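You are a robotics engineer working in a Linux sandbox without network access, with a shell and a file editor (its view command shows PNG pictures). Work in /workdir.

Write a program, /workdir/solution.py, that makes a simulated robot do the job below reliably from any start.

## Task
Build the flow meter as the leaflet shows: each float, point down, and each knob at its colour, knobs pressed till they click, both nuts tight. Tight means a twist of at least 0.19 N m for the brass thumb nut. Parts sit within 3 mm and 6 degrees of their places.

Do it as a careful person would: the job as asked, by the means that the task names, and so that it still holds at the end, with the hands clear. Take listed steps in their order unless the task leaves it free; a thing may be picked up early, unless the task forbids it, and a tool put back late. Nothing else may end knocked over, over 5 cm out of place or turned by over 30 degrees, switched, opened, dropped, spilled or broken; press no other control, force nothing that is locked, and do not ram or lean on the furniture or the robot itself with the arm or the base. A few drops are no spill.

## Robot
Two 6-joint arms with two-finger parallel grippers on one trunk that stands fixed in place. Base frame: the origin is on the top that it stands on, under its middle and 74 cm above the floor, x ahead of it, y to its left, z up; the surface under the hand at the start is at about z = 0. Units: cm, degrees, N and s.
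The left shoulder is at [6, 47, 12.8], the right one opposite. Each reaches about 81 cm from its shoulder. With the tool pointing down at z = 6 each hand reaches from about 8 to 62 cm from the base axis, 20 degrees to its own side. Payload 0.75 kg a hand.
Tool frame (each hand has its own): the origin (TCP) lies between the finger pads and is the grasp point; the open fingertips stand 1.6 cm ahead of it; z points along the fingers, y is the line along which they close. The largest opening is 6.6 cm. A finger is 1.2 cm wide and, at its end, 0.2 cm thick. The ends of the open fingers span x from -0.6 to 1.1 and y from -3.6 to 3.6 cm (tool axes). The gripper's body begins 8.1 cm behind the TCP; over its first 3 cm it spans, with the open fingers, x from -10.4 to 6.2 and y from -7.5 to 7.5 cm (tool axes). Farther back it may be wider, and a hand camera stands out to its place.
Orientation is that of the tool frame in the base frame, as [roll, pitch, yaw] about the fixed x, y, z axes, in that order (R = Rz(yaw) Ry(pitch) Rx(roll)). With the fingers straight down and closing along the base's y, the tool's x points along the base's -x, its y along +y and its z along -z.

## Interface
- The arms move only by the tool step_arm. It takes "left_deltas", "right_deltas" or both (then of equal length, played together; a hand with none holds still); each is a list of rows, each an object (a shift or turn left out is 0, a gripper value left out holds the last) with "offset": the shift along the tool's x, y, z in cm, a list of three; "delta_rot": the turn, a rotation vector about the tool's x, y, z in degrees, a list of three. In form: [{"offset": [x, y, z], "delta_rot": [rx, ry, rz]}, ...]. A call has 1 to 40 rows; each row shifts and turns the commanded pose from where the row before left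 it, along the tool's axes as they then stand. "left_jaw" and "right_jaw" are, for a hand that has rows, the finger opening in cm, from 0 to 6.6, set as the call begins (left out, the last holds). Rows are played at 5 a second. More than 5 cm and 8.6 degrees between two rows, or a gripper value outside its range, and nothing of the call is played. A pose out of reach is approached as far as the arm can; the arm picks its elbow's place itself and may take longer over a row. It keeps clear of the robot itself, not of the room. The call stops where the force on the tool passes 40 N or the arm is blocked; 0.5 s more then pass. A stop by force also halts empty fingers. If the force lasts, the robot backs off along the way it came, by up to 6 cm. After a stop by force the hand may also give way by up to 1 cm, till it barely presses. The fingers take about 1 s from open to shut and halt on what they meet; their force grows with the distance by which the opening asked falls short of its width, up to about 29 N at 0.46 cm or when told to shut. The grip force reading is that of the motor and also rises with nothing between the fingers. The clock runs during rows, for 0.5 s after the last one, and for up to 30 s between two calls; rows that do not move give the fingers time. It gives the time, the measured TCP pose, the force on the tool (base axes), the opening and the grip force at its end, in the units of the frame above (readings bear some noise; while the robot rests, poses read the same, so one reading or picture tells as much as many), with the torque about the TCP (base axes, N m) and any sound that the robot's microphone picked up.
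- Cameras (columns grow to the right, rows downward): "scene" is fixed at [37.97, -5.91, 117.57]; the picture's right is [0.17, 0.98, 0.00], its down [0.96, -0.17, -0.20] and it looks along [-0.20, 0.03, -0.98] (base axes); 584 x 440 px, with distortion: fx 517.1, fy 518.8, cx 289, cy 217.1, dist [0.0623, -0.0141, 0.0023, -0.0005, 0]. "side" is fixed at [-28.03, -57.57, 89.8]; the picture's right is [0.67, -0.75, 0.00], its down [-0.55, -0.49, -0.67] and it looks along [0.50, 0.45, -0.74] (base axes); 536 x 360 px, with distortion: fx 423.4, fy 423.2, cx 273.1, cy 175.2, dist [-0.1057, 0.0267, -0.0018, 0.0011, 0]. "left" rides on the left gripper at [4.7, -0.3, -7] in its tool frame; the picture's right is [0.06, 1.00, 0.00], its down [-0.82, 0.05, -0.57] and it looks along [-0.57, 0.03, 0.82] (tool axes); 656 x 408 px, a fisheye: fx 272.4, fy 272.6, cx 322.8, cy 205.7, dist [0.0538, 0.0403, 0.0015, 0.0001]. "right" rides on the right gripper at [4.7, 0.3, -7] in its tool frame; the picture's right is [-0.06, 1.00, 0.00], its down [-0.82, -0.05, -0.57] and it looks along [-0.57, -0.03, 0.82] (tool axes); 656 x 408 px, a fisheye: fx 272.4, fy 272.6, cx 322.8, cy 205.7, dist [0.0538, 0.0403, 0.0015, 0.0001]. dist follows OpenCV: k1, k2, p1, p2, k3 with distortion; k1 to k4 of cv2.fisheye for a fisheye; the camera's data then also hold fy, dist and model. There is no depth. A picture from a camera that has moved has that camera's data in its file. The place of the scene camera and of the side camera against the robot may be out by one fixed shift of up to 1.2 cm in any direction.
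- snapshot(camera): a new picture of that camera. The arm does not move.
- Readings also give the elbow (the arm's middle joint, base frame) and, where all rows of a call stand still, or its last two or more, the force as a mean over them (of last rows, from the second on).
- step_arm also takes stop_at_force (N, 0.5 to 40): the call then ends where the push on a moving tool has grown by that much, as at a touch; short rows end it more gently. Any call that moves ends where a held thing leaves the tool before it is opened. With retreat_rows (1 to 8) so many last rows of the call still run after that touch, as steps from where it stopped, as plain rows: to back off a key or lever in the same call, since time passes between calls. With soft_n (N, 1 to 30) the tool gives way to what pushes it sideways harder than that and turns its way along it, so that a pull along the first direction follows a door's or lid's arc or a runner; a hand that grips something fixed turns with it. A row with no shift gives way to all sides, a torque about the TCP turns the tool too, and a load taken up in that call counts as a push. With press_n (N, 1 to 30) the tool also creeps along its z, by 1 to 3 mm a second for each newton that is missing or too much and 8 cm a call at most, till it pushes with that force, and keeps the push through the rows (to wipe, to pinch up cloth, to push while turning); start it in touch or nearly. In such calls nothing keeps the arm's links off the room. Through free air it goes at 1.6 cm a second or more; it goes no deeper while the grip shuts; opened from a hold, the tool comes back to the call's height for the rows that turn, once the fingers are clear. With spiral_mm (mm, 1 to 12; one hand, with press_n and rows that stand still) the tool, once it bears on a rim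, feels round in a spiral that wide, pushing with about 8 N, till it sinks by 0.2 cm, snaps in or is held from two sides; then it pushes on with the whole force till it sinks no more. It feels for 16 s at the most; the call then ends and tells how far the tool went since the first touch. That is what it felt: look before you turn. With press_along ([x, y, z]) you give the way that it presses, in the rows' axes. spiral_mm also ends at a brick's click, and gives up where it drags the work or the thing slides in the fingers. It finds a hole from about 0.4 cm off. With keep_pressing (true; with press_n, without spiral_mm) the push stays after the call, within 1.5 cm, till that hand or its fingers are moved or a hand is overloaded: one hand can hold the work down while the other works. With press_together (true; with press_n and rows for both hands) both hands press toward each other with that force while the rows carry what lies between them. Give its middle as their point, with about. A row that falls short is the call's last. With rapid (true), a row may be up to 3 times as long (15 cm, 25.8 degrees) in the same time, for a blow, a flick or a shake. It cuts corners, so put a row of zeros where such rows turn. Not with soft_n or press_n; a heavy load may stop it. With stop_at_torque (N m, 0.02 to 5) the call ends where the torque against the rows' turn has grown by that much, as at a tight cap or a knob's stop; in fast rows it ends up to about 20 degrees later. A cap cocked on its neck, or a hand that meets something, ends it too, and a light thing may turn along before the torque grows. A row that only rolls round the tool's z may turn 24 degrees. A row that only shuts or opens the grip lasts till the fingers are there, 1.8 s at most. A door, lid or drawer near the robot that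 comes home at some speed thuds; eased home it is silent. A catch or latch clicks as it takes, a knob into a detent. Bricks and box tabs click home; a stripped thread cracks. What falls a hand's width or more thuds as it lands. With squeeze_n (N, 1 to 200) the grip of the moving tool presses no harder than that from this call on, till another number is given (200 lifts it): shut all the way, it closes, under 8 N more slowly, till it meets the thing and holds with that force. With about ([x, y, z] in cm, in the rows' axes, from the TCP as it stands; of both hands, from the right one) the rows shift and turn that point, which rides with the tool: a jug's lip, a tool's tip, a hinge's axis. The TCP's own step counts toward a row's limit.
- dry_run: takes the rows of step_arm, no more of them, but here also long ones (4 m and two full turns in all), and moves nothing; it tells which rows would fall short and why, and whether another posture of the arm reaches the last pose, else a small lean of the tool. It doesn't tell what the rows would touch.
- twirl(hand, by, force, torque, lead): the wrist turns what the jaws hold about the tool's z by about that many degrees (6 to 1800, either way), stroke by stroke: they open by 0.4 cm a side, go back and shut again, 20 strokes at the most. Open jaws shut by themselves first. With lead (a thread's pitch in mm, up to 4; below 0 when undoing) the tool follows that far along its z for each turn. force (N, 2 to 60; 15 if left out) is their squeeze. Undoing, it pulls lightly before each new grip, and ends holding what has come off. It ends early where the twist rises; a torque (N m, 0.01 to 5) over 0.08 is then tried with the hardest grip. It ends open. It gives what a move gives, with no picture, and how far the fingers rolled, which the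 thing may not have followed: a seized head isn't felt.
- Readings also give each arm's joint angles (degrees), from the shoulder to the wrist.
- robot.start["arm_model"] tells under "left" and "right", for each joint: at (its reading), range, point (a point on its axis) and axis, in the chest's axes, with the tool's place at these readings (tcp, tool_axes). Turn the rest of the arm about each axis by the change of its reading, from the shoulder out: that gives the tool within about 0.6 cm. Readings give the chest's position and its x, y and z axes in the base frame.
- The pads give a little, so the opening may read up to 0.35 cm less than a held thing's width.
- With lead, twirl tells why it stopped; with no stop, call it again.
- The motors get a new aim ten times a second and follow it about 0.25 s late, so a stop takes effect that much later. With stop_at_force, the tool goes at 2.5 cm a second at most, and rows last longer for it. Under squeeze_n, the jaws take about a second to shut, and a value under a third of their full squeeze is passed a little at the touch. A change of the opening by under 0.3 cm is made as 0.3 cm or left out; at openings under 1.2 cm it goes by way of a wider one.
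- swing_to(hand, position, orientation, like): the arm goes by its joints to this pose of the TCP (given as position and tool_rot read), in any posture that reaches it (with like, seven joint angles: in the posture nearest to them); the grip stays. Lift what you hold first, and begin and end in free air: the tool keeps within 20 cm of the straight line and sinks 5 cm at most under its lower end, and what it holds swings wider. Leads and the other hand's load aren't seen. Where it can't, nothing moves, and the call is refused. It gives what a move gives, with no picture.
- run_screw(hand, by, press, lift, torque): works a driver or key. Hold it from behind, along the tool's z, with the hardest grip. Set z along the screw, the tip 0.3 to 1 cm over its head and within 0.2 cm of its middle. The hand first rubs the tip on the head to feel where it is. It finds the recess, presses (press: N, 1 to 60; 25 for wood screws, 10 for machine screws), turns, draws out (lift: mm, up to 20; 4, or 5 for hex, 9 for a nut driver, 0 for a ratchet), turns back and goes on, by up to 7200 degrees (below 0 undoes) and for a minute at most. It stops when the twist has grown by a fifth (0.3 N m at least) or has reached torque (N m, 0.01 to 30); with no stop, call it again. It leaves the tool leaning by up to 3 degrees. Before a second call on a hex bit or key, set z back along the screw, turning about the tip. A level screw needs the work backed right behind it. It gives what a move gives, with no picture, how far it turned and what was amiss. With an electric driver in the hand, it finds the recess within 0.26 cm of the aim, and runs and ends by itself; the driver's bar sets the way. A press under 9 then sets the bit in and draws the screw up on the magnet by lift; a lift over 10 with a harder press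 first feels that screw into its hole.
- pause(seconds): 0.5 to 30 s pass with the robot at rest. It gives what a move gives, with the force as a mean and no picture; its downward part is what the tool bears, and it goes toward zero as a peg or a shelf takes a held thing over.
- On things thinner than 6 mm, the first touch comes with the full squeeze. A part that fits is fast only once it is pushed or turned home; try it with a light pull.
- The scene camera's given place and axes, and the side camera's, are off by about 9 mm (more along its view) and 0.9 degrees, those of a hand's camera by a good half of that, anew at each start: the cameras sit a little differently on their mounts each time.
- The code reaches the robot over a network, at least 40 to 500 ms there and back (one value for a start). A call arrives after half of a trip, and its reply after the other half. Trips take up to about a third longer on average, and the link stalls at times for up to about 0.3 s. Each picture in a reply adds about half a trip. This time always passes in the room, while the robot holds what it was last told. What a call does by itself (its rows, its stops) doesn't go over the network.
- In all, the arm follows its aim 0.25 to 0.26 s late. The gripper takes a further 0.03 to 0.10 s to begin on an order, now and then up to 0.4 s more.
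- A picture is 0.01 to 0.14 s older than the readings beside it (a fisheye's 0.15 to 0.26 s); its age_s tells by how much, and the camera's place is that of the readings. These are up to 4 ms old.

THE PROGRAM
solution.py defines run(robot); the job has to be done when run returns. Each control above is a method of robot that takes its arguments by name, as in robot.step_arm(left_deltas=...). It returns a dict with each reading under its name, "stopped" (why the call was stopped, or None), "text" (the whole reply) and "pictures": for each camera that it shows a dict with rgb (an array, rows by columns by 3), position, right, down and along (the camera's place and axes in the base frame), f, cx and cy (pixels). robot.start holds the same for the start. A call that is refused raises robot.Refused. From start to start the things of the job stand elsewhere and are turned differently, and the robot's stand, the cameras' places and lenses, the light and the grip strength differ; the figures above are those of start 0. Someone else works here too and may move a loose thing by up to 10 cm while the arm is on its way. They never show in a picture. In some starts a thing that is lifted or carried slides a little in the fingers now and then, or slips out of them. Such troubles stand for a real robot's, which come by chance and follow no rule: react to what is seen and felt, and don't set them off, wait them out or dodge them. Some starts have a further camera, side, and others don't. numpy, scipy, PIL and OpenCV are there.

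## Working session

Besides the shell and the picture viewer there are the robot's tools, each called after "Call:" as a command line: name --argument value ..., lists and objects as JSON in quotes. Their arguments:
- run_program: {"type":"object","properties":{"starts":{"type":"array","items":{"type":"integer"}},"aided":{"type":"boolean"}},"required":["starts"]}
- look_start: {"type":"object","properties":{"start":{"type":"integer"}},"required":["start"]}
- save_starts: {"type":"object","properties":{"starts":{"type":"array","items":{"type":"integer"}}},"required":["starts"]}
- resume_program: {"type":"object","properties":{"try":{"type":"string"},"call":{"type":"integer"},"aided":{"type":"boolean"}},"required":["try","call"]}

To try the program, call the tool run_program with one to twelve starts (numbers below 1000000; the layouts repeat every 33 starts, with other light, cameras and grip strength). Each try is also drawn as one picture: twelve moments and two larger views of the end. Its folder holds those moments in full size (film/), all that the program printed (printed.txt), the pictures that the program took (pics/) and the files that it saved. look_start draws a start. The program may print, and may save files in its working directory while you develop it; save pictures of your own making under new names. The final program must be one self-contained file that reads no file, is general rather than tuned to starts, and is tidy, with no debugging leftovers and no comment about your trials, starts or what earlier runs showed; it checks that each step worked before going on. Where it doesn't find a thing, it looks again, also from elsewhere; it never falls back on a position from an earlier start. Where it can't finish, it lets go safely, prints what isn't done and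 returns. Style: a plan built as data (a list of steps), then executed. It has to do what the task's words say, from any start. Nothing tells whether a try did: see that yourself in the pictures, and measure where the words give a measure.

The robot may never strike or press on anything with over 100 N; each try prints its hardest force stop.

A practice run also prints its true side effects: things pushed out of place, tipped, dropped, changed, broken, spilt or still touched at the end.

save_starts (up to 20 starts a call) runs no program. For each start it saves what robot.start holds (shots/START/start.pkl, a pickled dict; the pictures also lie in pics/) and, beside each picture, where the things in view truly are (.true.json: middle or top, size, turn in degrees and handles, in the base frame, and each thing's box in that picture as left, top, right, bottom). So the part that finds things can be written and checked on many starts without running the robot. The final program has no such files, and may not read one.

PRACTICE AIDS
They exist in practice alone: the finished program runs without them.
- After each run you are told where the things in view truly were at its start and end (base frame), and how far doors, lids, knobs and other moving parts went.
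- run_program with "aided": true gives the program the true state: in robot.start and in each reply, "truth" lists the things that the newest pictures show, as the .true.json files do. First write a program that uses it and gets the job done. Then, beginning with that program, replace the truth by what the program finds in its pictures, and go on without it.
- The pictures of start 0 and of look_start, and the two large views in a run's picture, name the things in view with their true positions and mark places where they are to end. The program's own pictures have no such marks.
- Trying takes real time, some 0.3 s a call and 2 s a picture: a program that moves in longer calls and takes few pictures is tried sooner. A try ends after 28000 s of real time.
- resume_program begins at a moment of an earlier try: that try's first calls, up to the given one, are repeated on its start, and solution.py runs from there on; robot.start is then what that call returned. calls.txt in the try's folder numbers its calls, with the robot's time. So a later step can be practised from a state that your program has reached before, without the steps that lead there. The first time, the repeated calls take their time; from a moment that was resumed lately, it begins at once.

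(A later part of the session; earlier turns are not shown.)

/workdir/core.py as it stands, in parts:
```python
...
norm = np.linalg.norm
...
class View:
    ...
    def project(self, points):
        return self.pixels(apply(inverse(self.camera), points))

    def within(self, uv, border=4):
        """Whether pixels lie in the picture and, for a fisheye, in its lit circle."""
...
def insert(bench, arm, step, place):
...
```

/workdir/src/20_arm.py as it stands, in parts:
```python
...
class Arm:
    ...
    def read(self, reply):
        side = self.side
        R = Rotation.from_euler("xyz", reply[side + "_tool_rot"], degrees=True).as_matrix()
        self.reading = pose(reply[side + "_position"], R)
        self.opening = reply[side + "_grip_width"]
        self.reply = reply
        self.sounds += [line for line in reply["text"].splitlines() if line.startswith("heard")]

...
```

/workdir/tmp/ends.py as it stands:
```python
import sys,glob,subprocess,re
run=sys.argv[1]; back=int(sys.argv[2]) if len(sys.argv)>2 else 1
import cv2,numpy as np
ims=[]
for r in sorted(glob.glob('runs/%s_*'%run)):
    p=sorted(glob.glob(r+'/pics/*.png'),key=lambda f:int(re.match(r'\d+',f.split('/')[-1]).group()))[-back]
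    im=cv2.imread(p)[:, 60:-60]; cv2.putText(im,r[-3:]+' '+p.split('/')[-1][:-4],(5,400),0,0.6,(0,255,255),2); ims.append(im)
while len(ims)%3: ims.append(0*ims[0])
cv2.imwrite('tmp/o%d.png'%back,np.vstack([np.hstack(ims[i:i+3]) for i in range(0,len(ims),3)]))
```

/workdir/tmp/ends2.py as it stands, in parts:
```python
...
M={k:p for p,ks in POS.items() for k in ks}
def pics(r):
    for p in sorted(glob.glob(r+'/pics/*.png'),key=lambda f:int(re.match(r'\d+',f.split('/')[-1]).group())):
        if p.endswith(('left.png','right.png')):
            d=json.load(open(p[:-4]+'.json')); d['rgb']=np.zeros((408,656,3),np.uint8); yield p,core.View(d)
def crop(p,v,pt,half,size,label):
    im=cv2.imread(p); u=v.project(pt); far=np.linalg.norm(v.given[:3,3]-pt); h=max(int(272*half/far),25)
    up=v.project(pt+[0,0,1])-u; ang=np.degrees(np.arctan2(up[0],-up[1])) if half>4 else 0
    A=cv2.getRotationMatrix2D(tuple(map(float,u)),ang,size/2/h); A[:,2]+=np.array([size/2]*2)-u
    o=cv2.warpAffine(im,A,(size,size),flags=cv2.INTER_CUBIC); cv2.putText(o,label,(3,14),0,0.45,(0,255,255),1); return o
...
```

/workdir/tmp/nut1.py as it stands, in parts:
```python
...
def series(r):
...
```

View /workdir/tmp/o_front.png

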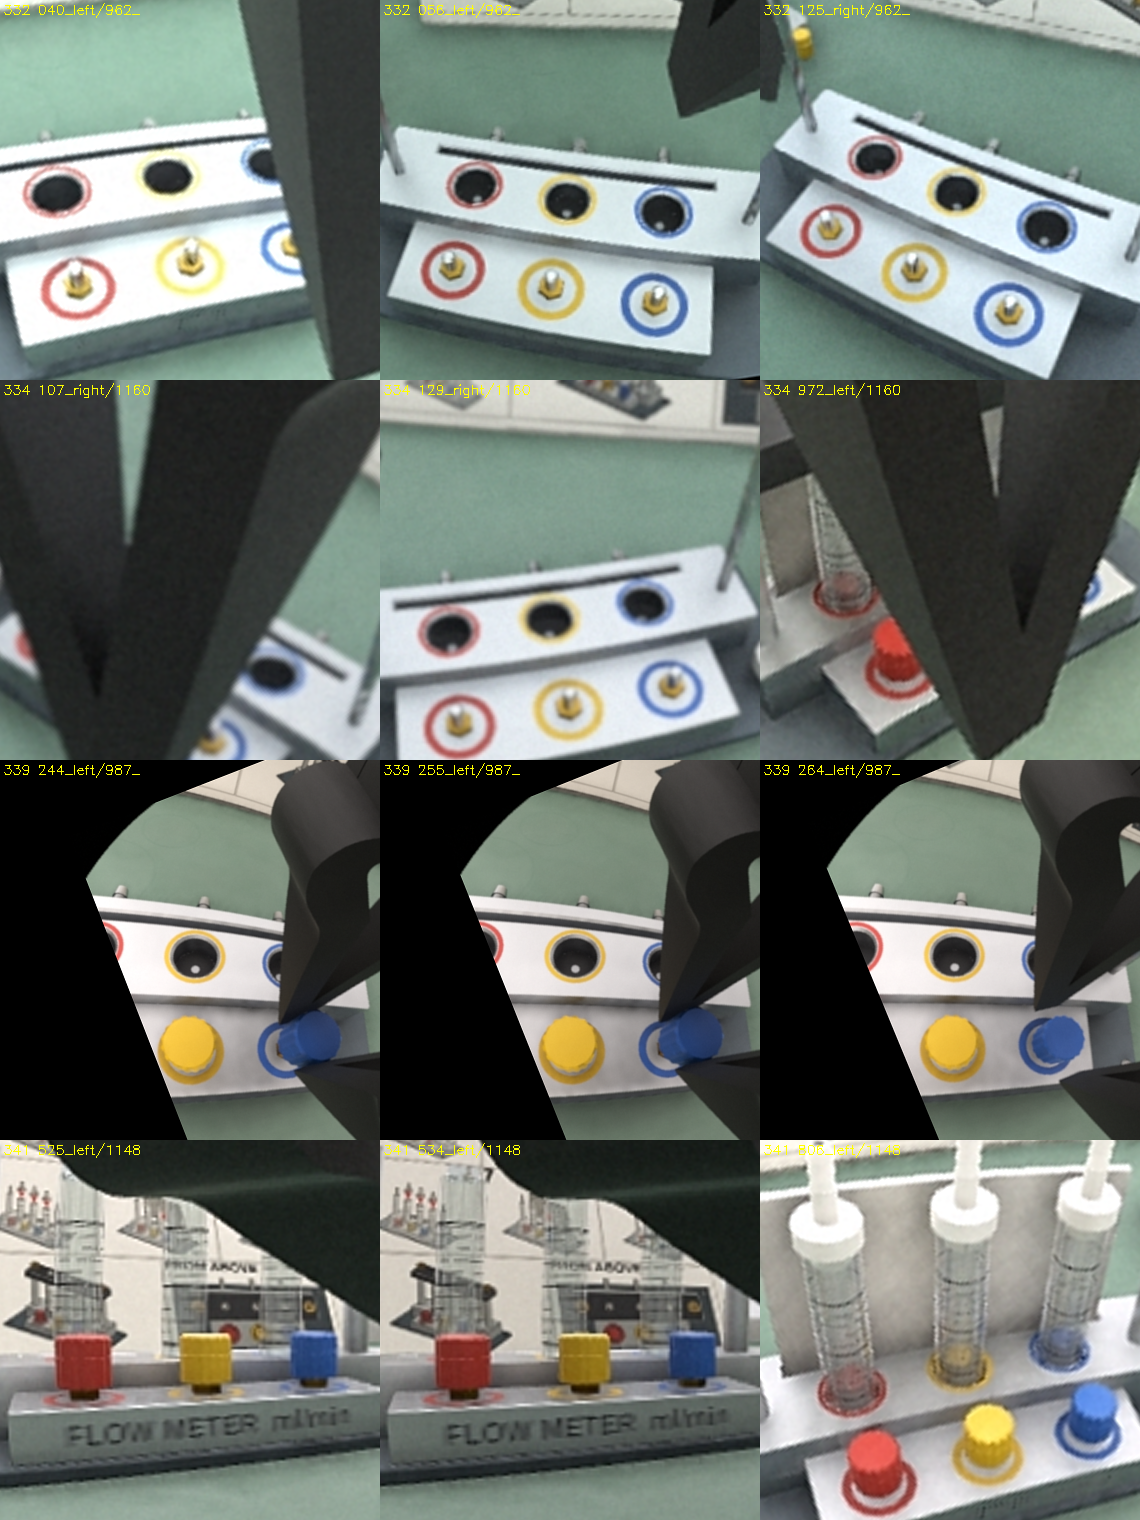

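View /workdir/tmp/o_nuts.png

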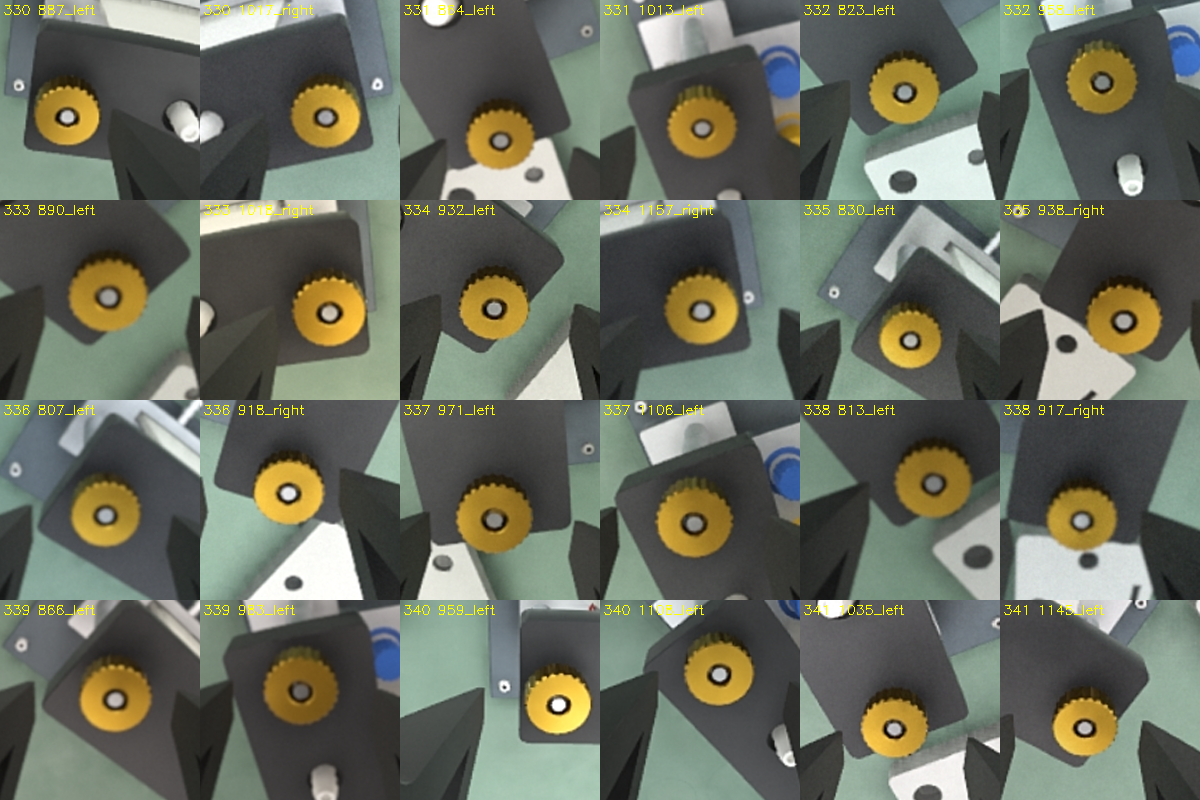

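```bash
cd /workdir && cat > tmp/nut2.py <<'EOF'
import sys,glob,numpy as np
sys.path.insert(0,'/workdir/tmp')
from nut1 import series
np.set_printoptions(suppress=True,linewidth=200,precision=2)
res=[]
for r in sorted(glob.glob('runs/03[3456]_*')):
    try: S=list(series(r))
    except Exception as e: continue
    for k,a in S:
        if not len(a): continue
        g=a[(a[:,2]<2.1)&(a[:,2]>1.5)&(a[:,1]>3)]
        if len(g)<8 or np.isnan(g[-12:,5]).any(): continue
        fr=np.median(g[g[:,1]>30][:, 3][:12])
        # true clockwise turn of the nut, counted back from the end
        yaw=g[:,5]; d=-np.diff(yaw); d=(d+30)%360-30; past=np.append(0,np.cumsum(d)); past-=past[-1]
        final=a[~np.isnan(a[:,5])][-1,5]; past-=((yaw[-1]-final+180)%360-180)
        ok=np.isfinite(past); tw=g[:,3]-fr
        adv=np.append(0,d)
        rise=ok&(past>-45)&(adv>=np.minimum(g[:,1]*0.6,20))&(tw>0.04)
        res.append((r[5:],k,fr,g[-1,7],past[rise],tw[rise],np.sort(tw)[-3]))
        print(r[5:],k,'fr %.2f grip %.0f'%(fr,g[-1,7]),past[rise],tw[rise],'3rd %.2f'%np.sort(tw)[-3])
import pickle; pickle.dump(res,open('tmp/nut2.pkl','wb'))
EOF
python3 tmp/nut2.py | cut -c1-200
```

```text
033_start81 16 fr 0.09 grip 33 [-15.  -9.  -6.  -3.] [0.15 0.18 0.28 0.23] 3rd 0.25
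035_start168 17 fr 0.09 grip 33 [-17. -12.  -7.  -3.] [0.08 0.16 0.2  0.24] 3rd 0.24
035_start178 17 fr 0.09 grip 33 [-16. -11.  -6.  -2.] [0.12 0.18 0.22 0.34] 3rd 0.26
035_start196 17 fr 0.08 grip 33 [-15. -10.  -7.  -2.] [0.1  0.14 0.15 0.26] 3rd 0.26
036_start201 17 fr 0.08 grip 33 [-16. -11.  -6.] [0.12 0.17 0.23] 3rd 0.24
036_start217 17 fr 0.09 grip 33 [-5. -1.] [0.24 0.35] 3rd 0.24
```

```bash
cd /workdir && cat > tmp/ends3.py <<'EOF'
import sys,re
src=open('tmp/ends2.py').read().split("mode=sys.argv")[0]; exec(src)
ims=[]
for k in map(int,sys.argv[2:]):
    r='runs/%s_start%d'%(sys.argv[1],k); m=np.array([*M[k%33],0.]); L=list(pics(r)); pt=m+[0,0,4]
    c=[(p,v) for p,v in L if np.linalg.norm(v.given[:3,3]-pt)<26 and v.within(v.project(pt),20) and v.given[2,3]>17]
    n=len(c)
    for p,v in [c[int(f*n)] for f in (0.45,0.52,0.58,0.64)]: ims.append(crop(p,v,pt,8,380,'%d %s'%(k,p.split('/')[-1][:-4])))
cv2.imwrite('tmp/o.png',np.vstack([np.hstack(ims[i:i+4]) for i in range(0,len(ims),4)]))
EOF
python3 tmp/ends3.py 037 332 339
```

```text
(no output)
```

View /workdir/tmp/o.png

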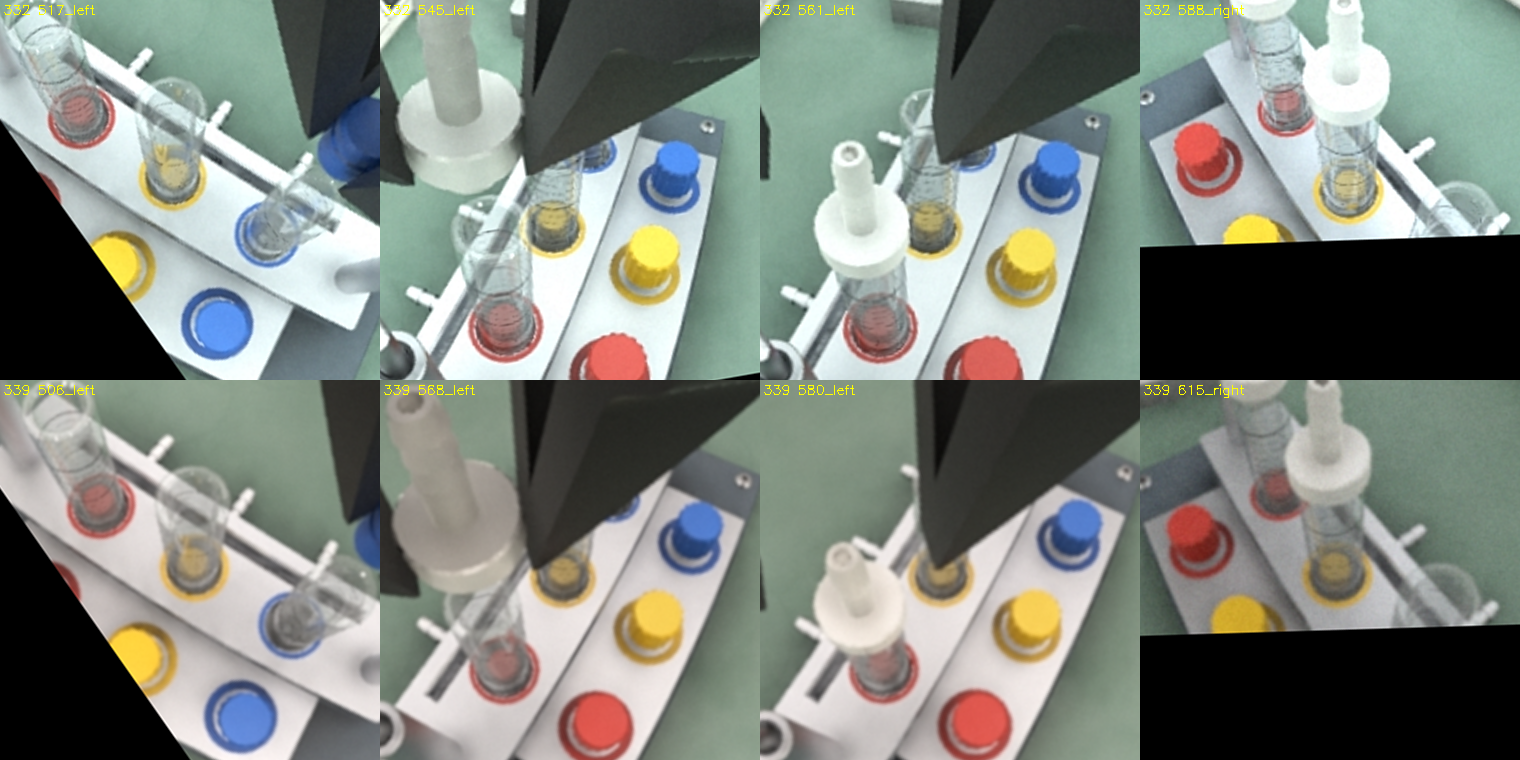

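```bash
cd /workdir
cmp solution.py tmp/final_v1.py
```

```text
(no output)
```

Call:
run_program --starts '[342,343,344,345,346,347,348,349,350,351,352,353]'

```text
start 342: the program ran to its end; ended at 1830 s after 992 calls; force stops 0; side effects: none; picture: runs/038_start342/film.png
truly, at the start (base frame, cm): flow tube middle [41.1, 35.7, 5.1], turned -107.0 degrees; red float middle [23.5, 39.0, 1.1], turned -144.0 degrees; outlet stopper middle [17.4, 6.8, 2.3], turned 65.0 degrees; flow tube middle [39.4, 30.5, 5.1], turned -107.0 degrees; yellow float middle [26.1, 34.4, 1.1], turned 146.0 degrees; outlet stopper middle [27.6, -21.6, 2.3], turned 19.0 degrees; flow tube middle [37.8, 25.2, 5.1], turned -107.0 degrees; blue float middle [24.1, 42.3, 1.1], turned 36.0 degrees; outlet stopper middle [25.9, -33.9, 2.3], turned 162.0 degrees; spacer sleeve middle [38.9, -7.8, 4.9], turned -84.0 degrees; spacer sleeve middle [40.6, -25.4, 4.9], turned -84.0 degrees; backing plate middle [43.5, -16.2, 5.3], turned -84.0 degrees; head bar middle [17.0, -20.6, 0.8], turned -68.0 degrees; red valve knob middle [11.9, 22.9, 0.9], turned -72.0 degrees; yellow valve knob middle [17.8, 35.6, 0.9], turned 130.0 degrees; blue valve knob middle [10.1, 34.1, 0.9], turned -84.0 degrees
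truly, at the end (base frame, cm): flow tube middle [32.0, 14.6, 6.5], turned -135.0 degrees; red float middle [31.9, 14.6, 3.1], turned -112.0 degrees; outlet stopper middle [32.0, 14.6, 12.4], turned 95.0 degrees; flow tube middle [32.0, 5.4, 6.5], turned -136.0 degrees; yellow float middle [32.1, 10.0, 3.1], turned 158.0 degrees; outlet stopper middle [32.0, 10.0, 12.4], turned 47.0 degrees; flow tube middle [32.0, 10.0, 6.5], turned -135.0 degrees; blue float middle [32.0, 5.4, 3.1], turned 44.0 degrees; outlet stopper middle [32.0, 5.4, 12.4], turned -168.0 degrees; spacer sleeve middle [32.0, 18.6, 7.7], turned -65.0 degrees; spacer sleeve middle [32.0, 1.4, 7.7], turned -53.0 degrees; backing plate middle [33.8, 10.0, 7.1], turned -90.0 degrees; head bar middle [32.0, 10.0, 12.7], turned -90.0 degrees; red valve knob middle [27.8, 14.6, 3.8], turned -86.0 degrees; blue valve knob middle [27.8, 5.4, 3.8], turned -158.0 degrees; brass thumb nut middle [32.0, 1.4, 14.2], turned -175.0 degrees

start 343: the program ran to its end; ended at 1384 s after 879 calls; force stops 0; side effects: none; picture: runs/038_start343/film.png
truly, at the start (base frame, cm): flow tube middle [32.1, 38.5, 5.1], turned -86.0 degrees; red float middle [26.7, 32.6, 2.6], turned -86.0 degrees; outlet stopper middle [37.0, -2.4, 2.3], turned -35.0 degrees; flow tube middle [32.5, 33.0, 5.1], turned -86.0 degrees; yellow float middle [27.1, 27.1, 2.6], turned -86.0 degrees; outlet stopper middle [15.5, -8.2, 2.3], turned -16.0 degrees; flow tube middle [32.9, 27.5, 5.1], turned -86.0 degrees; blue float middle [20.8, 46.3, 1.1], turned 131.0 degrees; outlet stopper middle [6.1, -22.1, 2.3], turned 13.0 degrees; spacer sleeve middle [28.5, -10.4, 4.9], turned -77.0 degrees; spacer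 sleeve middle [32.4, -27.5, 4.9], turned -77.0 degrees; backing plate middle [34.2, -18.1, 5.3], turned -77.0 degrees; head bar middle [1.8, -16.9, 0.8], turned 34.0 degrees; red valve knob middle [3.5, 25.6, 0.9], turned 34.0 degrees; yellow valve knob middle [16.9, 27.9, 0.9], turned -6.0 degrees; blue valve knob middle [10.3, 36.5, 0.9], turned -30.0 degrees
truly, at the end (base frame, cm): flow tube middle [27.0, 0.4, 6.5], turned -120.0 degrees; red float middle [27.0, 9.7, 3.1], turned -82.0 degrees; outlet stopper middle [27.0, 5.0, 12.4], turned -35.0 degrees; flow tube middle [27.0, 9.6, 6.5], turned -116.0 degrees; yellow float middle [26.9, 5.1, 3.1], turned -88.0 degrees; outlet stopper middle [27.0, 9.6, 12.4], turned -2.0 degrees; flow tube middle [27.0, 5.0, 6.5], turned -105.0 degrees; outlet stopper middle [27.0, 0.4, 12.4], turned -18.0 degrees; spacer sleeve middle [27.0, 13.6, 7.7], turned -82.0 degrees; spacer sleeve middle [27.0, -3.6, 7.7], turned -57.0 degrees; backing plate middle [28.8, 5.0, 7.1], turned -90.0 degrees; head bar middle [27.0, 5.0, 12.7], turned 90.0 degrees; red valve knob middle [22.8, 9.6, 3.8], turned 35.0 degrees; yellow valve knob middle [22.8, 5.0, 3.8], turned -36.0 degrees; blue valve knob middle [22.8, 0.4, 3.8], turned -102.0 degrees; brass thumb nut middle [27.0, -3.6, 14.2], turned -146.0 degrees

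start 344: the program ran to its end; ended at 1467 s after 954 calls; force stops 0; side effects: none; picture: runs/038_start344/film.png
truly, at the start (base frame, cm): flow tube middle [36.3, 33.8, 5.1], turned -70.0 degrees; red float middle [32.7, 26.6, 2.6], turned -70.0 degrees; outlet stopper middle [29.8, -50.1, 2.3], turned 136.0 degrees; flow tube middle [38.1, 28.6, 5.1], turned -70.0 degrees; yellow float middle [28.8, 15.2, 1.1], turned 85.0 degrees; outlet stopper middle [32.8, -42.2, 2.3], turned 11.0 degrees; flow tube middle [40.0, 23.4, 5.1], turned -70.0 degrees; blue float middle [30.8, 31.8, 2.6], turned -70.0 degrees; outlet stopper middle [43.6, -11.7, 2.3], turned 105.0 degrees; spacer sleeve middle [37.9, -18.8, 4.9], turned -88.0 degrees; spacer sleeve middle [38.5, -36.4, 4.9], turned -88.0 degrees; backing plate middle [42.0, -27.5, 5.3], turned -88.0 degrees; head bar middle [14.2, -22.3, 0.8], turned 43.0 degrees; red valve knob middle [18.1, 13.4, 0.9], turned -86.0 degrees; yellow valve knob middle [30.6, 41.4, 0.9], turned 153.0 degrees; blue valve knob middle [0.3, 19.7, 0.9], turned -174.0 degrees
truly, at the end (base frame, cm): flow tube middle [32.0, 4.6, 6.5], turned -105.0 degrees; red float middle [31.9, 4.6, 3.1], turned -105.0 degrees; outlet stopper middle [32.0, -4.6, 12.4], turned -164.0 degrees; flow tube middle [32.0, -4.6, 6.5], turned -105.0 degrees; yellow float middle [31.9, 0.0, 3.1], turned 165.0 degrees; outlet stopper middle [32.0, 0.0, 12.4], turned 56.0 degrees; flow tube middle [32.0, 0.0, 6.5], turned -90.0 degrees; blue float middle [32.0, -4.6, 3.1], turned -89.0 degrees; outlet stopper middle [32.0, 4.6, 12.4], turned 120.0 degrees; spacer sleeve middle [32.0, -8.6, 7.7], turned -76.0 degrees; spacer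 sleeve middle [32.0, 8.6, 7.7], turned -53.0 degrees; backing plate middle [33.8, 0.1, 7.1], turned -90.0 degrees; head bar middle [32.0, 0.0, 12.7], turned 90.0 degrees; red valve knob middle [27.8, 4.6, 3.8], turned -101.0 degrees; yellow valve knob middle [27.8, 0.0, 3.8], turned 79.0 degrees; blue valve knob middle [27.8, -4.6, 3.8], turned -143.0 degrees

start 345: the program ran to its end; ended at 1382 s after 908 calls; force stops 0; side effects: none; picture: runs/038_start345/film.png
truly, at the start (base frame, cm): flow tube middle [35.8, 41.5, 5.1], turned -90.0 degrees; red float middle [27.2, 36.2, 1.1], turned -172.0 degrees; outlet stopper middle [18.5, -15.3, 2.3], turned 79.0 degrees; flow tube middle [35.8, 36.0, 5.1], turned -90.0 degrees; yellow float middle [26.0, 29.0, 1.1], turned 85.0 degrees; outlet stopper middle [18.1, -37.2, 2.3], turned -8.0 degrees; flow tube middle [35.8, 30.5, 5.1], turned -90.0 degrees; blue float middle [39.5, 37.8, 1.1], turned -12.0 degrees; outlet stopper middle [21.0, -9.1, 2.3], turned 67.0 degrees; spacer sleeve middle [36.6, -5.7, 4.9], turned -89.0 degrees; spacer sleeve middle [36.9, -23.3, 4.9], turned -89.0 degrees; backing plate middle [40.6, -14.4, 5.3], turned -89.0 degrees; head bar middle [13.0, -23.3, 0.8], turned 78.0 degrees; red valve knob middle [11.6, 18.3, 0.9], turned -107.0 degrees; yellow valve knob middle [19.2, 46.8, 0.9], turned -61.0 degrees; blue valve knob middle [19.3, 33.5, 0.9], turned -64.0 degrees
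truly, at the end (base frame, cm): flow tube middle [32.0, 10.0, 6.5], turned -135.0 degrees; outlet stopper middle [32.0, 10.0, 12.4], turned 125.0 degrees; flow tube middle [32.0, 5.4, 6.5], turned -135.0 degrees; yellow float middle [32.0, 10.0, 3.1], turned 23.0 degrees; outlet stopper middle [32.0, 5.4, 12.4], turned -113.0 degrees; flow tube middle [32.0, 14.6, 6.5], turned -105.0 degrees; outlet stopper middle [32.0, 14.6, 12.4], turned 67.0 degrees; spacer sleeve middle [32.0, 18.6, 7.7], turned -45.0 degrees; spacer sleeve middle [32.0, 1.4, 7.7], turned -55.0 degrees; backing plate middle [33.8, 10.0, 7.1], turned -90.0 degrees; head bar middle [32.0, 10.0, 12.7], turned 90.0 degrees; red valve knob middle [27.8, 14.6, 3.8], turned -122.0 degrees; yellow valve knob middle [27.8, 10.0, 3.8], turned -91.0 degrees; blue valve knob middle [27.8, 5.4, 3.8], turned -94.0 degrees; brass thumb nut middle [32.0, 18.6, 14.2], turned 68.0 degrees; brass thumb nut middle [32.0, 1.4, 14.2], turned -22.0 degrees

start 346: the program ran to its end; ended at 1531 s after 865 calls; force stops 0; side effects: none; picture: runs/038_start346/film.png
truly, at the start (base frame, cm): flow tube middle [36.4, 37.2, 5.1], turned -111.0 degrees; red float middle [28.5, 40.3, 1.1], turned -171.0 degrees; outlet stopper middle [38.7, -17.0, 2.3], turned 30.0 degrees; flow tube middle [34.4, 32.1, 5.1], turned -111.0 degrees; yellow float middle [36.1, 27.4, 1.1], turned 23.0 degrees; outlet stopper middle [8.6, -3.8, 2.3], turned 10.0 degrees; flow tube middle [32.4, 27.0, 5.1], turned -111.0 degrees; blue float middle [21.2, 50.5, 1.1], turned 66.0 degrees; outlet stopper middle [39.1, 9.4, 2.3], turned 125.0 degrees; spacer sleeve middle [30.0, -8.2, 4.9], turned -90.0 degrees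; spacer sleeve middle [30.0, -25.8, 4.9], turned -90.0 degrees; backing plate middle [33.8, -17.0, 5.3], turned -90.0 degrees; head bar middle [13.4, -12.3, 0.8], turned 172.0 degrees; red valve knob middle [16.8, 14.1, 0.9], turned 82.0 degrees; yellow valve knob middle [18.4, 43.3, 0.9], turned -93.0 degrees; blue valve knob middle [10.0, 34.3, 0.9], turned -23.0 degrees
truly, at the end (base frame, cm): flow tube middle [27.0, 10.0, 6.5], turned -150.0 degrees; red float middle [26.9, 14.6, 3.1], turned -177.0 degrees; outlet stopper middle [27.0, 5.4, 12.4], turned -31.0 degrees; flow tube middle [27.0, 5.4, 6.5], turned -150.0 degrees; outlet stopper middle [27.0, 10.0, 12.4], turned 10.0 degrees; blue float middle [27.0, 5.4, 3.1], turned -8.0 degrees; outlet stopper middle [27.0, 14.6, 12.4], turned 109.0 degrees; spacer sleeve middle [27.0, 18.6, 7.7], turned -83.0 degrees; spacer sleeve middle [27.0, 1.4, 7.7], turned -75.0 degrees; backing plate middle [28.8, 10.0, 7.1], turned -90.0 degrees; head bar middle [27.0, 10.0, 12.7], turned 90.0 degrees; red valve knob middle [22.8, 14.6, 3.8], turned 66.0 degrees; yellow valve knob middle [22.8, 10.0, 3.8], turned -79.0 degrees; blue valve knob middle [22.8, 5.4, 3.8], turned -75.0 degrees; brass thumb nut middle [27.0, 18.6, 14.2], turned 51.0 degrees; brass thumb nut middle [27.0, 1.4, 14.2], turned 16.0 degrees

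start 347: the program ran to its end; ended at 1675 s after 927 calls; force stops 0; side effects: none; picture: runs/038_start347/film.png
truly, at the start (base frame, cm): flow tube middle [35.8, 31.5, 5.1], turned -90.0 degrees; red float middle [30.0, 26.0, 2.6], turned -90.0 degrees; outlet stopper middle [40.0, -0.8, 2.3], turned 34.0 degrees; flow tube middle [35.8, 26.0, 5.1], turned -90.0 degrees; yellow float middle [33.8, 15.5, 1.1], turned 90.0 degrees; outlet stopper middle [43.4, -36.2, 2.3], turned 18.0 degrees; flow tube middle [35.8, 20.5, 5.1], turned -90.0 degrees; blue float middle [40.7, 30.7, 1.1], turned 167.0 degrees; outlet stopper middle [43.0, -16.5, 2.3], turned -59.0 degrees; spacer sleeve middle [33.2, -16.7, 4.9], turned -88.0 degrees; spacer sleeve middle [33.9, -34.3, 4.9], turned -88.0 degrees; backing plate middle [37.3, -25.3, 5.3], turned -88.0 degrees; head bar middle [17.9, -13.1, 0.8], turned 62.0 degrees; red valve knob middle [20.9, 10.7, 0.9], turned -102.0 degrees; yellow valve knob middle [25.0, 31.9, 0.9], turned 151.0 degrees; blue valve knob middle [22.1, 18.9, 0.9], turned -77.0 degrees
truly, at the end (base frame, cm): flow tube middle [32.0, 4.6, 6.5], turned -120.0 degrees; red float middle [32.0, 4.6, 3.1], turned -101.0 degrees; outlet stopper middle [32.0, -4.6, 12.4], turned 65.0 degrees; flow tube middle [32.0, -4.6, 6.5], turned -120.0 degrees; yellow float middle [32.0, 0.1, 3.1], turned 120.0 degrees; outlet stopper middle [32.0, 4.6, 12.4], turned 64.0 degrees; flow tube middle [32.0, 0.0, 6.5], turned -105.0 degrees; blue float middle [32.0, -4.6, 3.1], turned 125.0 degrees; outlet stopper middle [32.0, 0.0, 12.4], turned -59.0 degrees; spacer sleeve middle [32.0, 8.6, 7.7], turned -78.0 degrees; spacer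 sleeve middle [32.0, -8.6, 7.7], turned -54.0 degrees; backing plate middle [33.8, 0.0, 7.1], turned -90.0 degrees; head bar middle [32.0, 0.0, 12.7], turned 90.0 degrees; red valve knob middle [27.8, 4.6, 3.8], turned -132.0 degrees; yellow valve knob middle [27.8, 0.0, 3.8], turned 105.0 degrees; blue valve knob middle [27.8, -4.6, 3.8], turned -27.0 degrees

start 348: the program ran to its end; ended at 1827 s after 931 calls; force stops 0; side effects: none; picture: runs/038_start348/film.png
truly, at the start (base frame, cm): flow tube middle [43.6, 41.9, 5.1], turned -109.0 degrees; red float middle [25.4, 35.2, 1.1], turned -25.0 degrees; outlet stopper middle [29.5, -4.0, 2.3], turned 88.0 degrees; flow tube middle [41.7, 36.7, 5.1], turned -109.0 degrees; yellow float middle [25.8, 30.1, 1.1], turned 119.0 degrees; outlet stopper middle [28.5, -39.1, 2.3], turned 172.0 degrees; flow tube middle [39.9, 31.5, 5.1], turned -109.0 degrees; blue float middle [37.4, 47.5, 1.1], turned 31.0 degrees; outlet stopper middle [45.2, -10.1, 2.3], turned 33.0 degrees; spacer sleeve middle [36.0, -10.0, 4.9], turned -96.0 degrees; spacer sleeve middle [34.1, -27.5, 4.9], turned -96.0 degrees; backing plate middle [38.8, -19.1, 5.3], turned -96.0 degrees; head bar middle [16.9, -20.4, 0.8], turned 41.0 degrees; red valve knob middle [19.2, 18.7, 0.9], turned -36.0 degrees; yellow valve knob middle [21.5, 49.7, 0.9], turned -173.0 degrees; blue valve knob middle [23.2, 25.3, 0.9], turned 100.0 degrees
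truly, at the end (base frame, cm): flow tube middle [32.0, 10.0, 6.5], turned -164.0 degrees; red float middle [32.0, 14.6, 3.1], turned -16.0 degrees; outlet stopper middle [32.0, 14.6, 12.4], turned 89.0 degrees; flow tube middle [32.0, 14.6, 6.5], turned -150.0 degrees; yellow float middle [32.0, 10.1, 3.1], turned 165.0 degrees; outlet stopper middle [32.0, 10.0, 12.4], turned -127.0 degrees; flow tube middle [32.0, 5.4, 6.5], turned -150.0 degrees; blue float middle [31.9, 5.4, 3.1], turned 39.0 degrees; outlet stopper middle [32.0, 5.4, 12.4], turned 153.0 degrees; spacer sleeve middle [32.0, 18.6, 7.7], turned -68.0 degrees; spacer sleeve middle [32.0, 1.4, 7.7], turned -79.0 degrees; backing plate middle [33.8, 10.1, 7.1], turned -90.0 degrees; head bar middle [32.0, 10.0, 12.7], turned 90.0 degrees; red valve knob middle [27.8, 14.6, 3.8], turned -65.0 degrees; yellow valve knob middle [27.8, 10.0, 3.8], turned 98.0 degrees; blue valve knob middle [27.8, 5.4, 3.8], turned 146.0 degrees

start 349: the program ran to its end; ended at 1638 s after 910 calls; force stops 0; side effects: none; picture: runs/038_start349/film.png
truly, at the start (base frame, cm): flow tube middle [37.9, 44.0, 5.1], turned -95.0 degrees; red float middle [40.2, 34.7, 1.1], turned -133.0 degrees; outlet stopper middle [2.5, -17.0, 2.3], turned 106.0 degrees; flow tube middle [37.4, 38.5, 5.1], turned -95.0 degrees; yellow float middle [39.2, 22.9, 1.1], turned -73.0 degrees; outlet stopper middle [15.6, -8.1, 2.3], turned -88.0 degrees; flow tube middle [36.9, 33.1, 5.1], turned -95.0 degrees; blue float middle [32.1, 44.5, 2.6], turned -95.0 degrees; outlet stopper middle [41.7, -0.7, 1.1], turned 140.0 degrees; spacer sleeve middle [34.5, -7.1, 4.9], turned -76.0 degrees; spacer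 sleeve middle [38.7, -24.2, 4.9], turned -76.0 degrees; backing plate middle [40.3, -14.7, 5.3], turned -76.0 degrees; head bar middle [3.1, -21.8, 0.8], turned 46.0 degrees; red valve knob middle [32.4, 26.8, 0.9], turned 175.0 degrees; yellow valve knob middle [18.5, 42.8, 0.9], turned -118.0 degrees; blue valve knob middle [18.5, 18.4, 0.9], turned 52.0 degrees
truly, at the end (base frame, cm): flow tube middle [32.0, 14.7, 6.5], turned -134.0 degrees; outlet stopper middle [32.0, 10.0, 12.4], turned 32.0 degrees; flow tube middle [32.0, 5.4, 6.5], turned -137.0 degrees; outlet stopper middle [32.0, 14.6, 12.4], turned -57.0 degrees; flow tube middle [32.0, 10.0, 6.5], turned -138.0 degrees; outlet stopper middle [32.0, 5.4, 12.4], turned -18.0 degrees; spacer sleeve middle [32.0, 18.6, 7.7], turned -66.0 degrees; spacer sleeve middle [32.0, 1.4, 7.7], turned -53.0 degrees; backing plate middle [33.8, 10.1, 7.1], turned -90.0 degrees; head bar middle [32.0, 10.0, 12.7], turned 90.0 degrees; red valve knob middle [27.8, 14.6, 3.8], turned 130.0 degrees; yellow valve knob middle [27.8, 10.0, 3.8], turned -103.0 degrees; blue valve knob middle [27.8, 5.4, 3.8], turned 96.0 degrees; brass thumb nut middle [32.0, 18.6, 14.2], turned -161.0 degrees; brass thumb nut middle [32.0, 1.4, 14.2], turned 155.0 degrees; flow tube holder middle [34.4, 38.9, 1.1], turned -95.0 degrees

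start 350: the program ran to its end; ended at 1368 s after 868 calls; force stops 0; side effects: none; picture: runs/038_start350/film.png
truly, at the start (base frame, cm): flow tube middle [25.8, 36.5, 5.1], turned -90.0 degrees; red float middle [20.0, 31.0, 2.6], turned -90.0 degrees; outlet stopper middle [19.6, 17.6, 2.3], turned 139.0 degrees; flow tube middle [25.8, 31.0, 5.1], turned -90.0 degrees; yellow float middle [15.8, 24.0, 1.1], turned -31.0 degrees; outlet stopper middle [35.5, 9.4, 2.3], turned 85.0 degrees; flow tube middle [25.8, 25.5, 5.1], turned -90.0 degrees; blue float middle [29.6, 36.8, 1.1], turned -135.0 degrees; outlet stopper middle [9.3, 2.1, 2.3], turned -118.0 degrees; spacer sleeve middle [24.6, -12.1, 4.9], turned -74.0 degrees; spacer sleeve middle [29.5, -29.0, 4.9], turned -74.0 degrees; backing plate middle [30.7, -19.5, 5.3], turned -74.0 degrees; head bar middle [-0.2, -26.3, 0.8], turned 40.0 degrees; red valve knob middle [13.7, 16.2, 0.9], turned 146.0 degrees; yellow valve knob middle [4.7, 24.4, 0.9], turned -76.0 degrees; blue valve knob middle [9.3, 17.5, 0.9], turned 175.0 degrees
truly, at the end (base frame, cm): flow tube middle [22.0, 9.6, 6.5], turned -134.0 degrees; outlet stopper middle [22.0, 0.4, 12.4], turned 3.0 degrees; flow tube middle [22.0, 0.4, 6.5], turned -120.0 degrees; outlet stopper middle [22.0, 9.6, 12.4], turned 55.0 degrees; flow tube middle [22.0, 5.0, 6.5], turned -120.0 degrees; outlet stopper middle [22.0, 5.0, 12.4], turned -163.0 degrees; spacer sleeve middle [22.0, 13.6, 7.7], turned -43.0 degrees; spacer sleeve middle [22.0, -3.6, 7.7], turned -40.0 degrees; backing plate middle [23.8, 5.1, 7.1], turned -90.0 degrees; head bar middle [22.0, 5.0, 12.7], turned 90.0 degrees; red valve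 knob middle [17.8, 9.6, 3.8], turned 41.0 degrees; yellow valve knob middle [17.8, 5.0, 3.8], turned -76.0 degrees; blue valve knob middle [17.8, 0.4, 3.8], turned -170.0 degrees; brass thumb nut middle [22.0, -3.6, 14.2], turned -119.0 degrees; brass thumb nut middle [22.0, 13.6, 14.2], turned 130.0 degrees; flow tube holder middle [22.8, 31.2, 1.1], turned -90.0 degrees

start 351: the program ran to its end; ended at 1615 s after 912 calls; force stops 0; side effects: none; picture: runs/038_start351/film.png
truly, at the start (base frame, cm): flow tube middle [40.8, 43.9, 5.1], turned -96.0 degrees; red float middle [34.4, 39.0, 2.6], turned -96.0 degrees; outlet stopper middle [44.5, -7.2, 2.3], turned 49.0 degrees; flow tube middle [40.2, 38.4, 5.1], turned -96.0 degrees; yellow float middle [33.8, 33.6, 2.6], turned -96.0 degrees; outlet stopper middle [22.6, -40.8, 2.3], turned -22.0 degrees; flow tube middle [39.6, 32.9, 5.1], turned -96.0 degrees; blue float middle [30.1, 50.4, 1.1], turned 91.0 degrees; outlet stopper middle [15.6, -32.8, 2.3], turned -109.0 degrees; spacer sleeve middle [33.5, -12.1, 4.9], turned -93.0 degrees; spacer sleeve middle [32.5, -29.7, 4.9], turned -93.0 degrees; backing plate middle [36.8, -21.1, 5.3], turned -93.0 degrees; head bar middle [22.6, -18.0, 0.8], turned -95.0 degrees; red valve knob middle [15.4, 20.3, 0.9], turned 24.0 degrees; yellow valve knob middle [16.9, 38.6, 0.9], turned -26.0 degrees; blue valve knob middle [26.3, 31.8, 0.9], turned -75.0 degrees
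truly, at the end (base frame, cm): flow tube middle [32.0, 10.0, 6.5], turned -150.0 degrees; red float middle [31.9, 14.6, 3.1], turned -141.0 degrees; outlet stopper middle [31.9, 14.6, 12.4], turned 34.0 degrees; flow tube middle [32.0, 5.4, 6.5], turned -150.0 degrees; yellow float middle [32.0, 10.0, 3.1], turned -128.0 degrees; outlet stopper middle [32.0, 10.0, 12.4], turned 113.0 degrees; flow tube middle [32.0, 14.6, 6.5], turned -135.0 degrees; blue float middle [31.9, 5.5, 3.1], turned 31.0 degrees; outlet stopper middle [32.0, 5.4, 12.4], turned 131.0 degrees; spacer sleeve middle [32.0, 18.6, 7.7], turned -72.0 degrees; spacer sleeve middle [32.0, 1.4, 7.7], turned -55.0 degrees; backing plate middle [33.8, 10.1, 7.1], turned -90.0 degrees; head bar middle [32.0, 10.1, 12.7], turned -90.0 degrees; red valve knob middle [27.8, 14.6, 3.8], turned 11.0 degrees; yellow valve knob middle [27.8, 10.0, 3.8], turned 10.0 degrees; blue valve knob middle [27.8, 5.4, 3.8], turned -55.0 degrees

start 352: the program ran to its end; ended at 1405 s after 875 calls; force stops 0; side effects: none; picture: runs/038_start352/film.png
truly, at the start (base frame, cm): flow tube middle [36.9, 32.6, 5.1], turned -89.0 degrees; red float middle [41.8, 25.3, 1.1], turned 127.0 degrees; outlet stopper middle [27.7, -35.9, 2.3], turned 0.0 degrees; flow tube middle [37.0, 27.1, 5.1], turned -89.0 degrees; yellow float middle [33.9, 13.6, 1.1], turned -92.0 degrees; outlet stopper middle [17.1, -23.6, 2.3], turned 7.0 degrees; flow tube middle [37.0, 21.6, 5.1], turned -89.0 degrees; blue float middle [31.1, 32.6, 2.6], turned -89.0 degrees; outlet stopper middle [15.5, -36.5, 2.3], turned -178.0 degrees; spacer sleeve middle [37.0, -16.5, 4.9], turned -86.0 degrees; spacer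 sleeve middle [38.2, -34.1, 4.9], turned -86.0 degrees; backing plate middle [41.4, -25.1, 5.3], turned -86.0 degrees; head bar middle [25.2, -22.5, 0.8], turned -90.0 degrees; red valve knob middle [22.8, 11.8, 0.9], turned -45.0 degrees; yellow valve knob middle [16.3, 26.3, 0.9], turned 143.0 degrees; blue valve knob middle [20.9, 23.8, 0.9], turned 94.0 degrees
truly, at the end (base frame, cm): flow tube middle [32.0, 0.0, 6.5], turned -119.0 degrees; red float middle [32.0, 4.6, 3.1], turned 106.0 degrees; outlet stopper middle [32.0, 0.0, 12.4], turned 29.0 degrees; flow tube middle [32.0, 4.6, 6.5], turned -120.0 degrees; yellow float middle [31.9, 0.1, 3.1], turned -77.0 degrees; outlet stopper middle [32.0, 4.6, 12.4], turned 5.0 degrees; flow tube middle [32.0, -4.6, 6.5], turned -105.0 degrees; blue float middle [32.1, -4.7, 3.1], turned -82.0 degrees; outlet stopper middle [32.0, -4.6, 12.4], turned -133.0 degrees; spacer sleeve middle [32.0, -8.6, 7.7], turned -77.0 degrees; spacer sleeve middle [32.0, 8.6, 7.7], turned -52.0 degrees; backing plate middle [33.8, 0.0, 7.1], turned -90.0 degrees; head bar middle [32.0, 0.0, 12.7], turned -90.0 degrees; red valve knob middle [27.8, 4.6, 3.8], turned -76.0 degrees; yellow valve knob middle [27.8, 0.0, 3.8], turned 113.0 degrees; blue valve knob middle [27.8, -4.6, 3.8], turned 79.0 degrees

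start 353: the program ran to its end; ended at 2045 s after 1010 calls; force stops 0; side effects: none; picture: runs/038_start353/film.png
truly, at the start (base frame, cm): flow tube middle [39.8, 22.2, 5.1], turned -97.0 degrees; red float middle [24.1, 14.2, 1.1], turned 57.0 degrees; outlet stopper middle [46.5, -34.5, 2.3], turned 7.0 degrees; flow tube middle [39.1, 16.8, 5.1], turned -97.0 degrees; yellow float middle [24.6, 10.2, 1.1], turned -67.0 degrees; outlet stopper middle [40.2, -55.0, 2.3], turned 75.0 degrees; flow tube middle [38.4, 11.3, 5.1], turned -97.0 degrees; blue float middle [26.4, 27.0, 1.1], turned 91.0 degrees; outlet stopper middle [42.6, -40.1, 2.3], turned -29.0 degrees; spacer sleeve middle [34.0, -28.3, 4.9], turned -89.0 degrees; spacer sleeve middle [34.3, -45.9, 4.9], turned -89.0 degrees; backing plate middle [37.9, -37.0, 5.3], turned -89.0 degrees; head bar middle [9.1, -20.6, 0.8], turned 116.0 degrees; red valve knob middle [7.5, 2.7, 0.9], turned 55.0 degrees; yellow valve knob middle [31.8, 29.4, 0.9], turned 156.0 degrees; blue valve knob middle [18.8, 9.5, 0.9], turned 138.0 degrees
truly, at the end (base frame, cm): flow tube middle [32.0, -5.4, 6.5], turned -118.0 degrees; red float middle [32.0, -5.5, 3.1], turned -51.0 degrees; outlet stopper middle [32.0, -10.0, 12.4], turned 51.0 degrees; flow tube middle [32.0, -14.6, 6.5], turned -135.0 degrees; yellow float middle [32.1, -10.0, 3.1], turned -23.0 degrees; outlet stopper middle [32.0, -5.4, 12.4], turned 149.0 degrees; flow tube middle [32.0, -10.0, 6.5], turned -105.0 degrees; blue float middle [32.0, -14.6, 3.1], turned 47.0 degrees; outlet stopper middle [32.0, -14.6, 12.4], turned 16.0 degrees; spacer sleeve middle [32.0, -18.6, 7.7], turned -67.0 degrees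; spacer sleeve middle [32.0, -1.4, 7.7], turned -31.0 degrees; backing plate middle [33.6, -10.0, 7.1], turned -90.0 degrees; head bar middle [32.0, -10.0, 12.7], turned 90.0 degrees; red valve knob middle [27.8, -5.4, 3.8], turned 146.0 degrees; yellow valve knob middle [27.8, -10.0, 3.8], turned 111.0 degrees; blue valve knob middle [27.8, -14.6, 3.8], turned 153.0 degrees
red float: the red float is not where it was
nut: the right arm stopped: out of reach
```

```bash
cd /workdir && cmp solution.py tmp/final_v1.py && echo same && python3 tmp/ends2.py 038 nuts && python3 tmp/ends3.py 038 343 345 346 349 350 && python3 tmp/ends.py 038 1; ls -la tmp/o*.png
```

```text
same
-rw-r--r-- 1 agent agent 3617316 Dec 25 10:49 tmp/o.png
-rw-r--r-- 1 agent agent 3602689 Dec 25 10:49 tmp/o1.png
-rw-r--r-- 1 agent agent 3536189 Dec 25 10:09 tmp/o2.png
-rw-r--r-- 1 agent agent 2029569 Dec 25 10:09 tmp/o_front.png
-rw-r--r-- 1 agent agent 1268669 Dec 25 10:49 tmp/o_nuts.png
```

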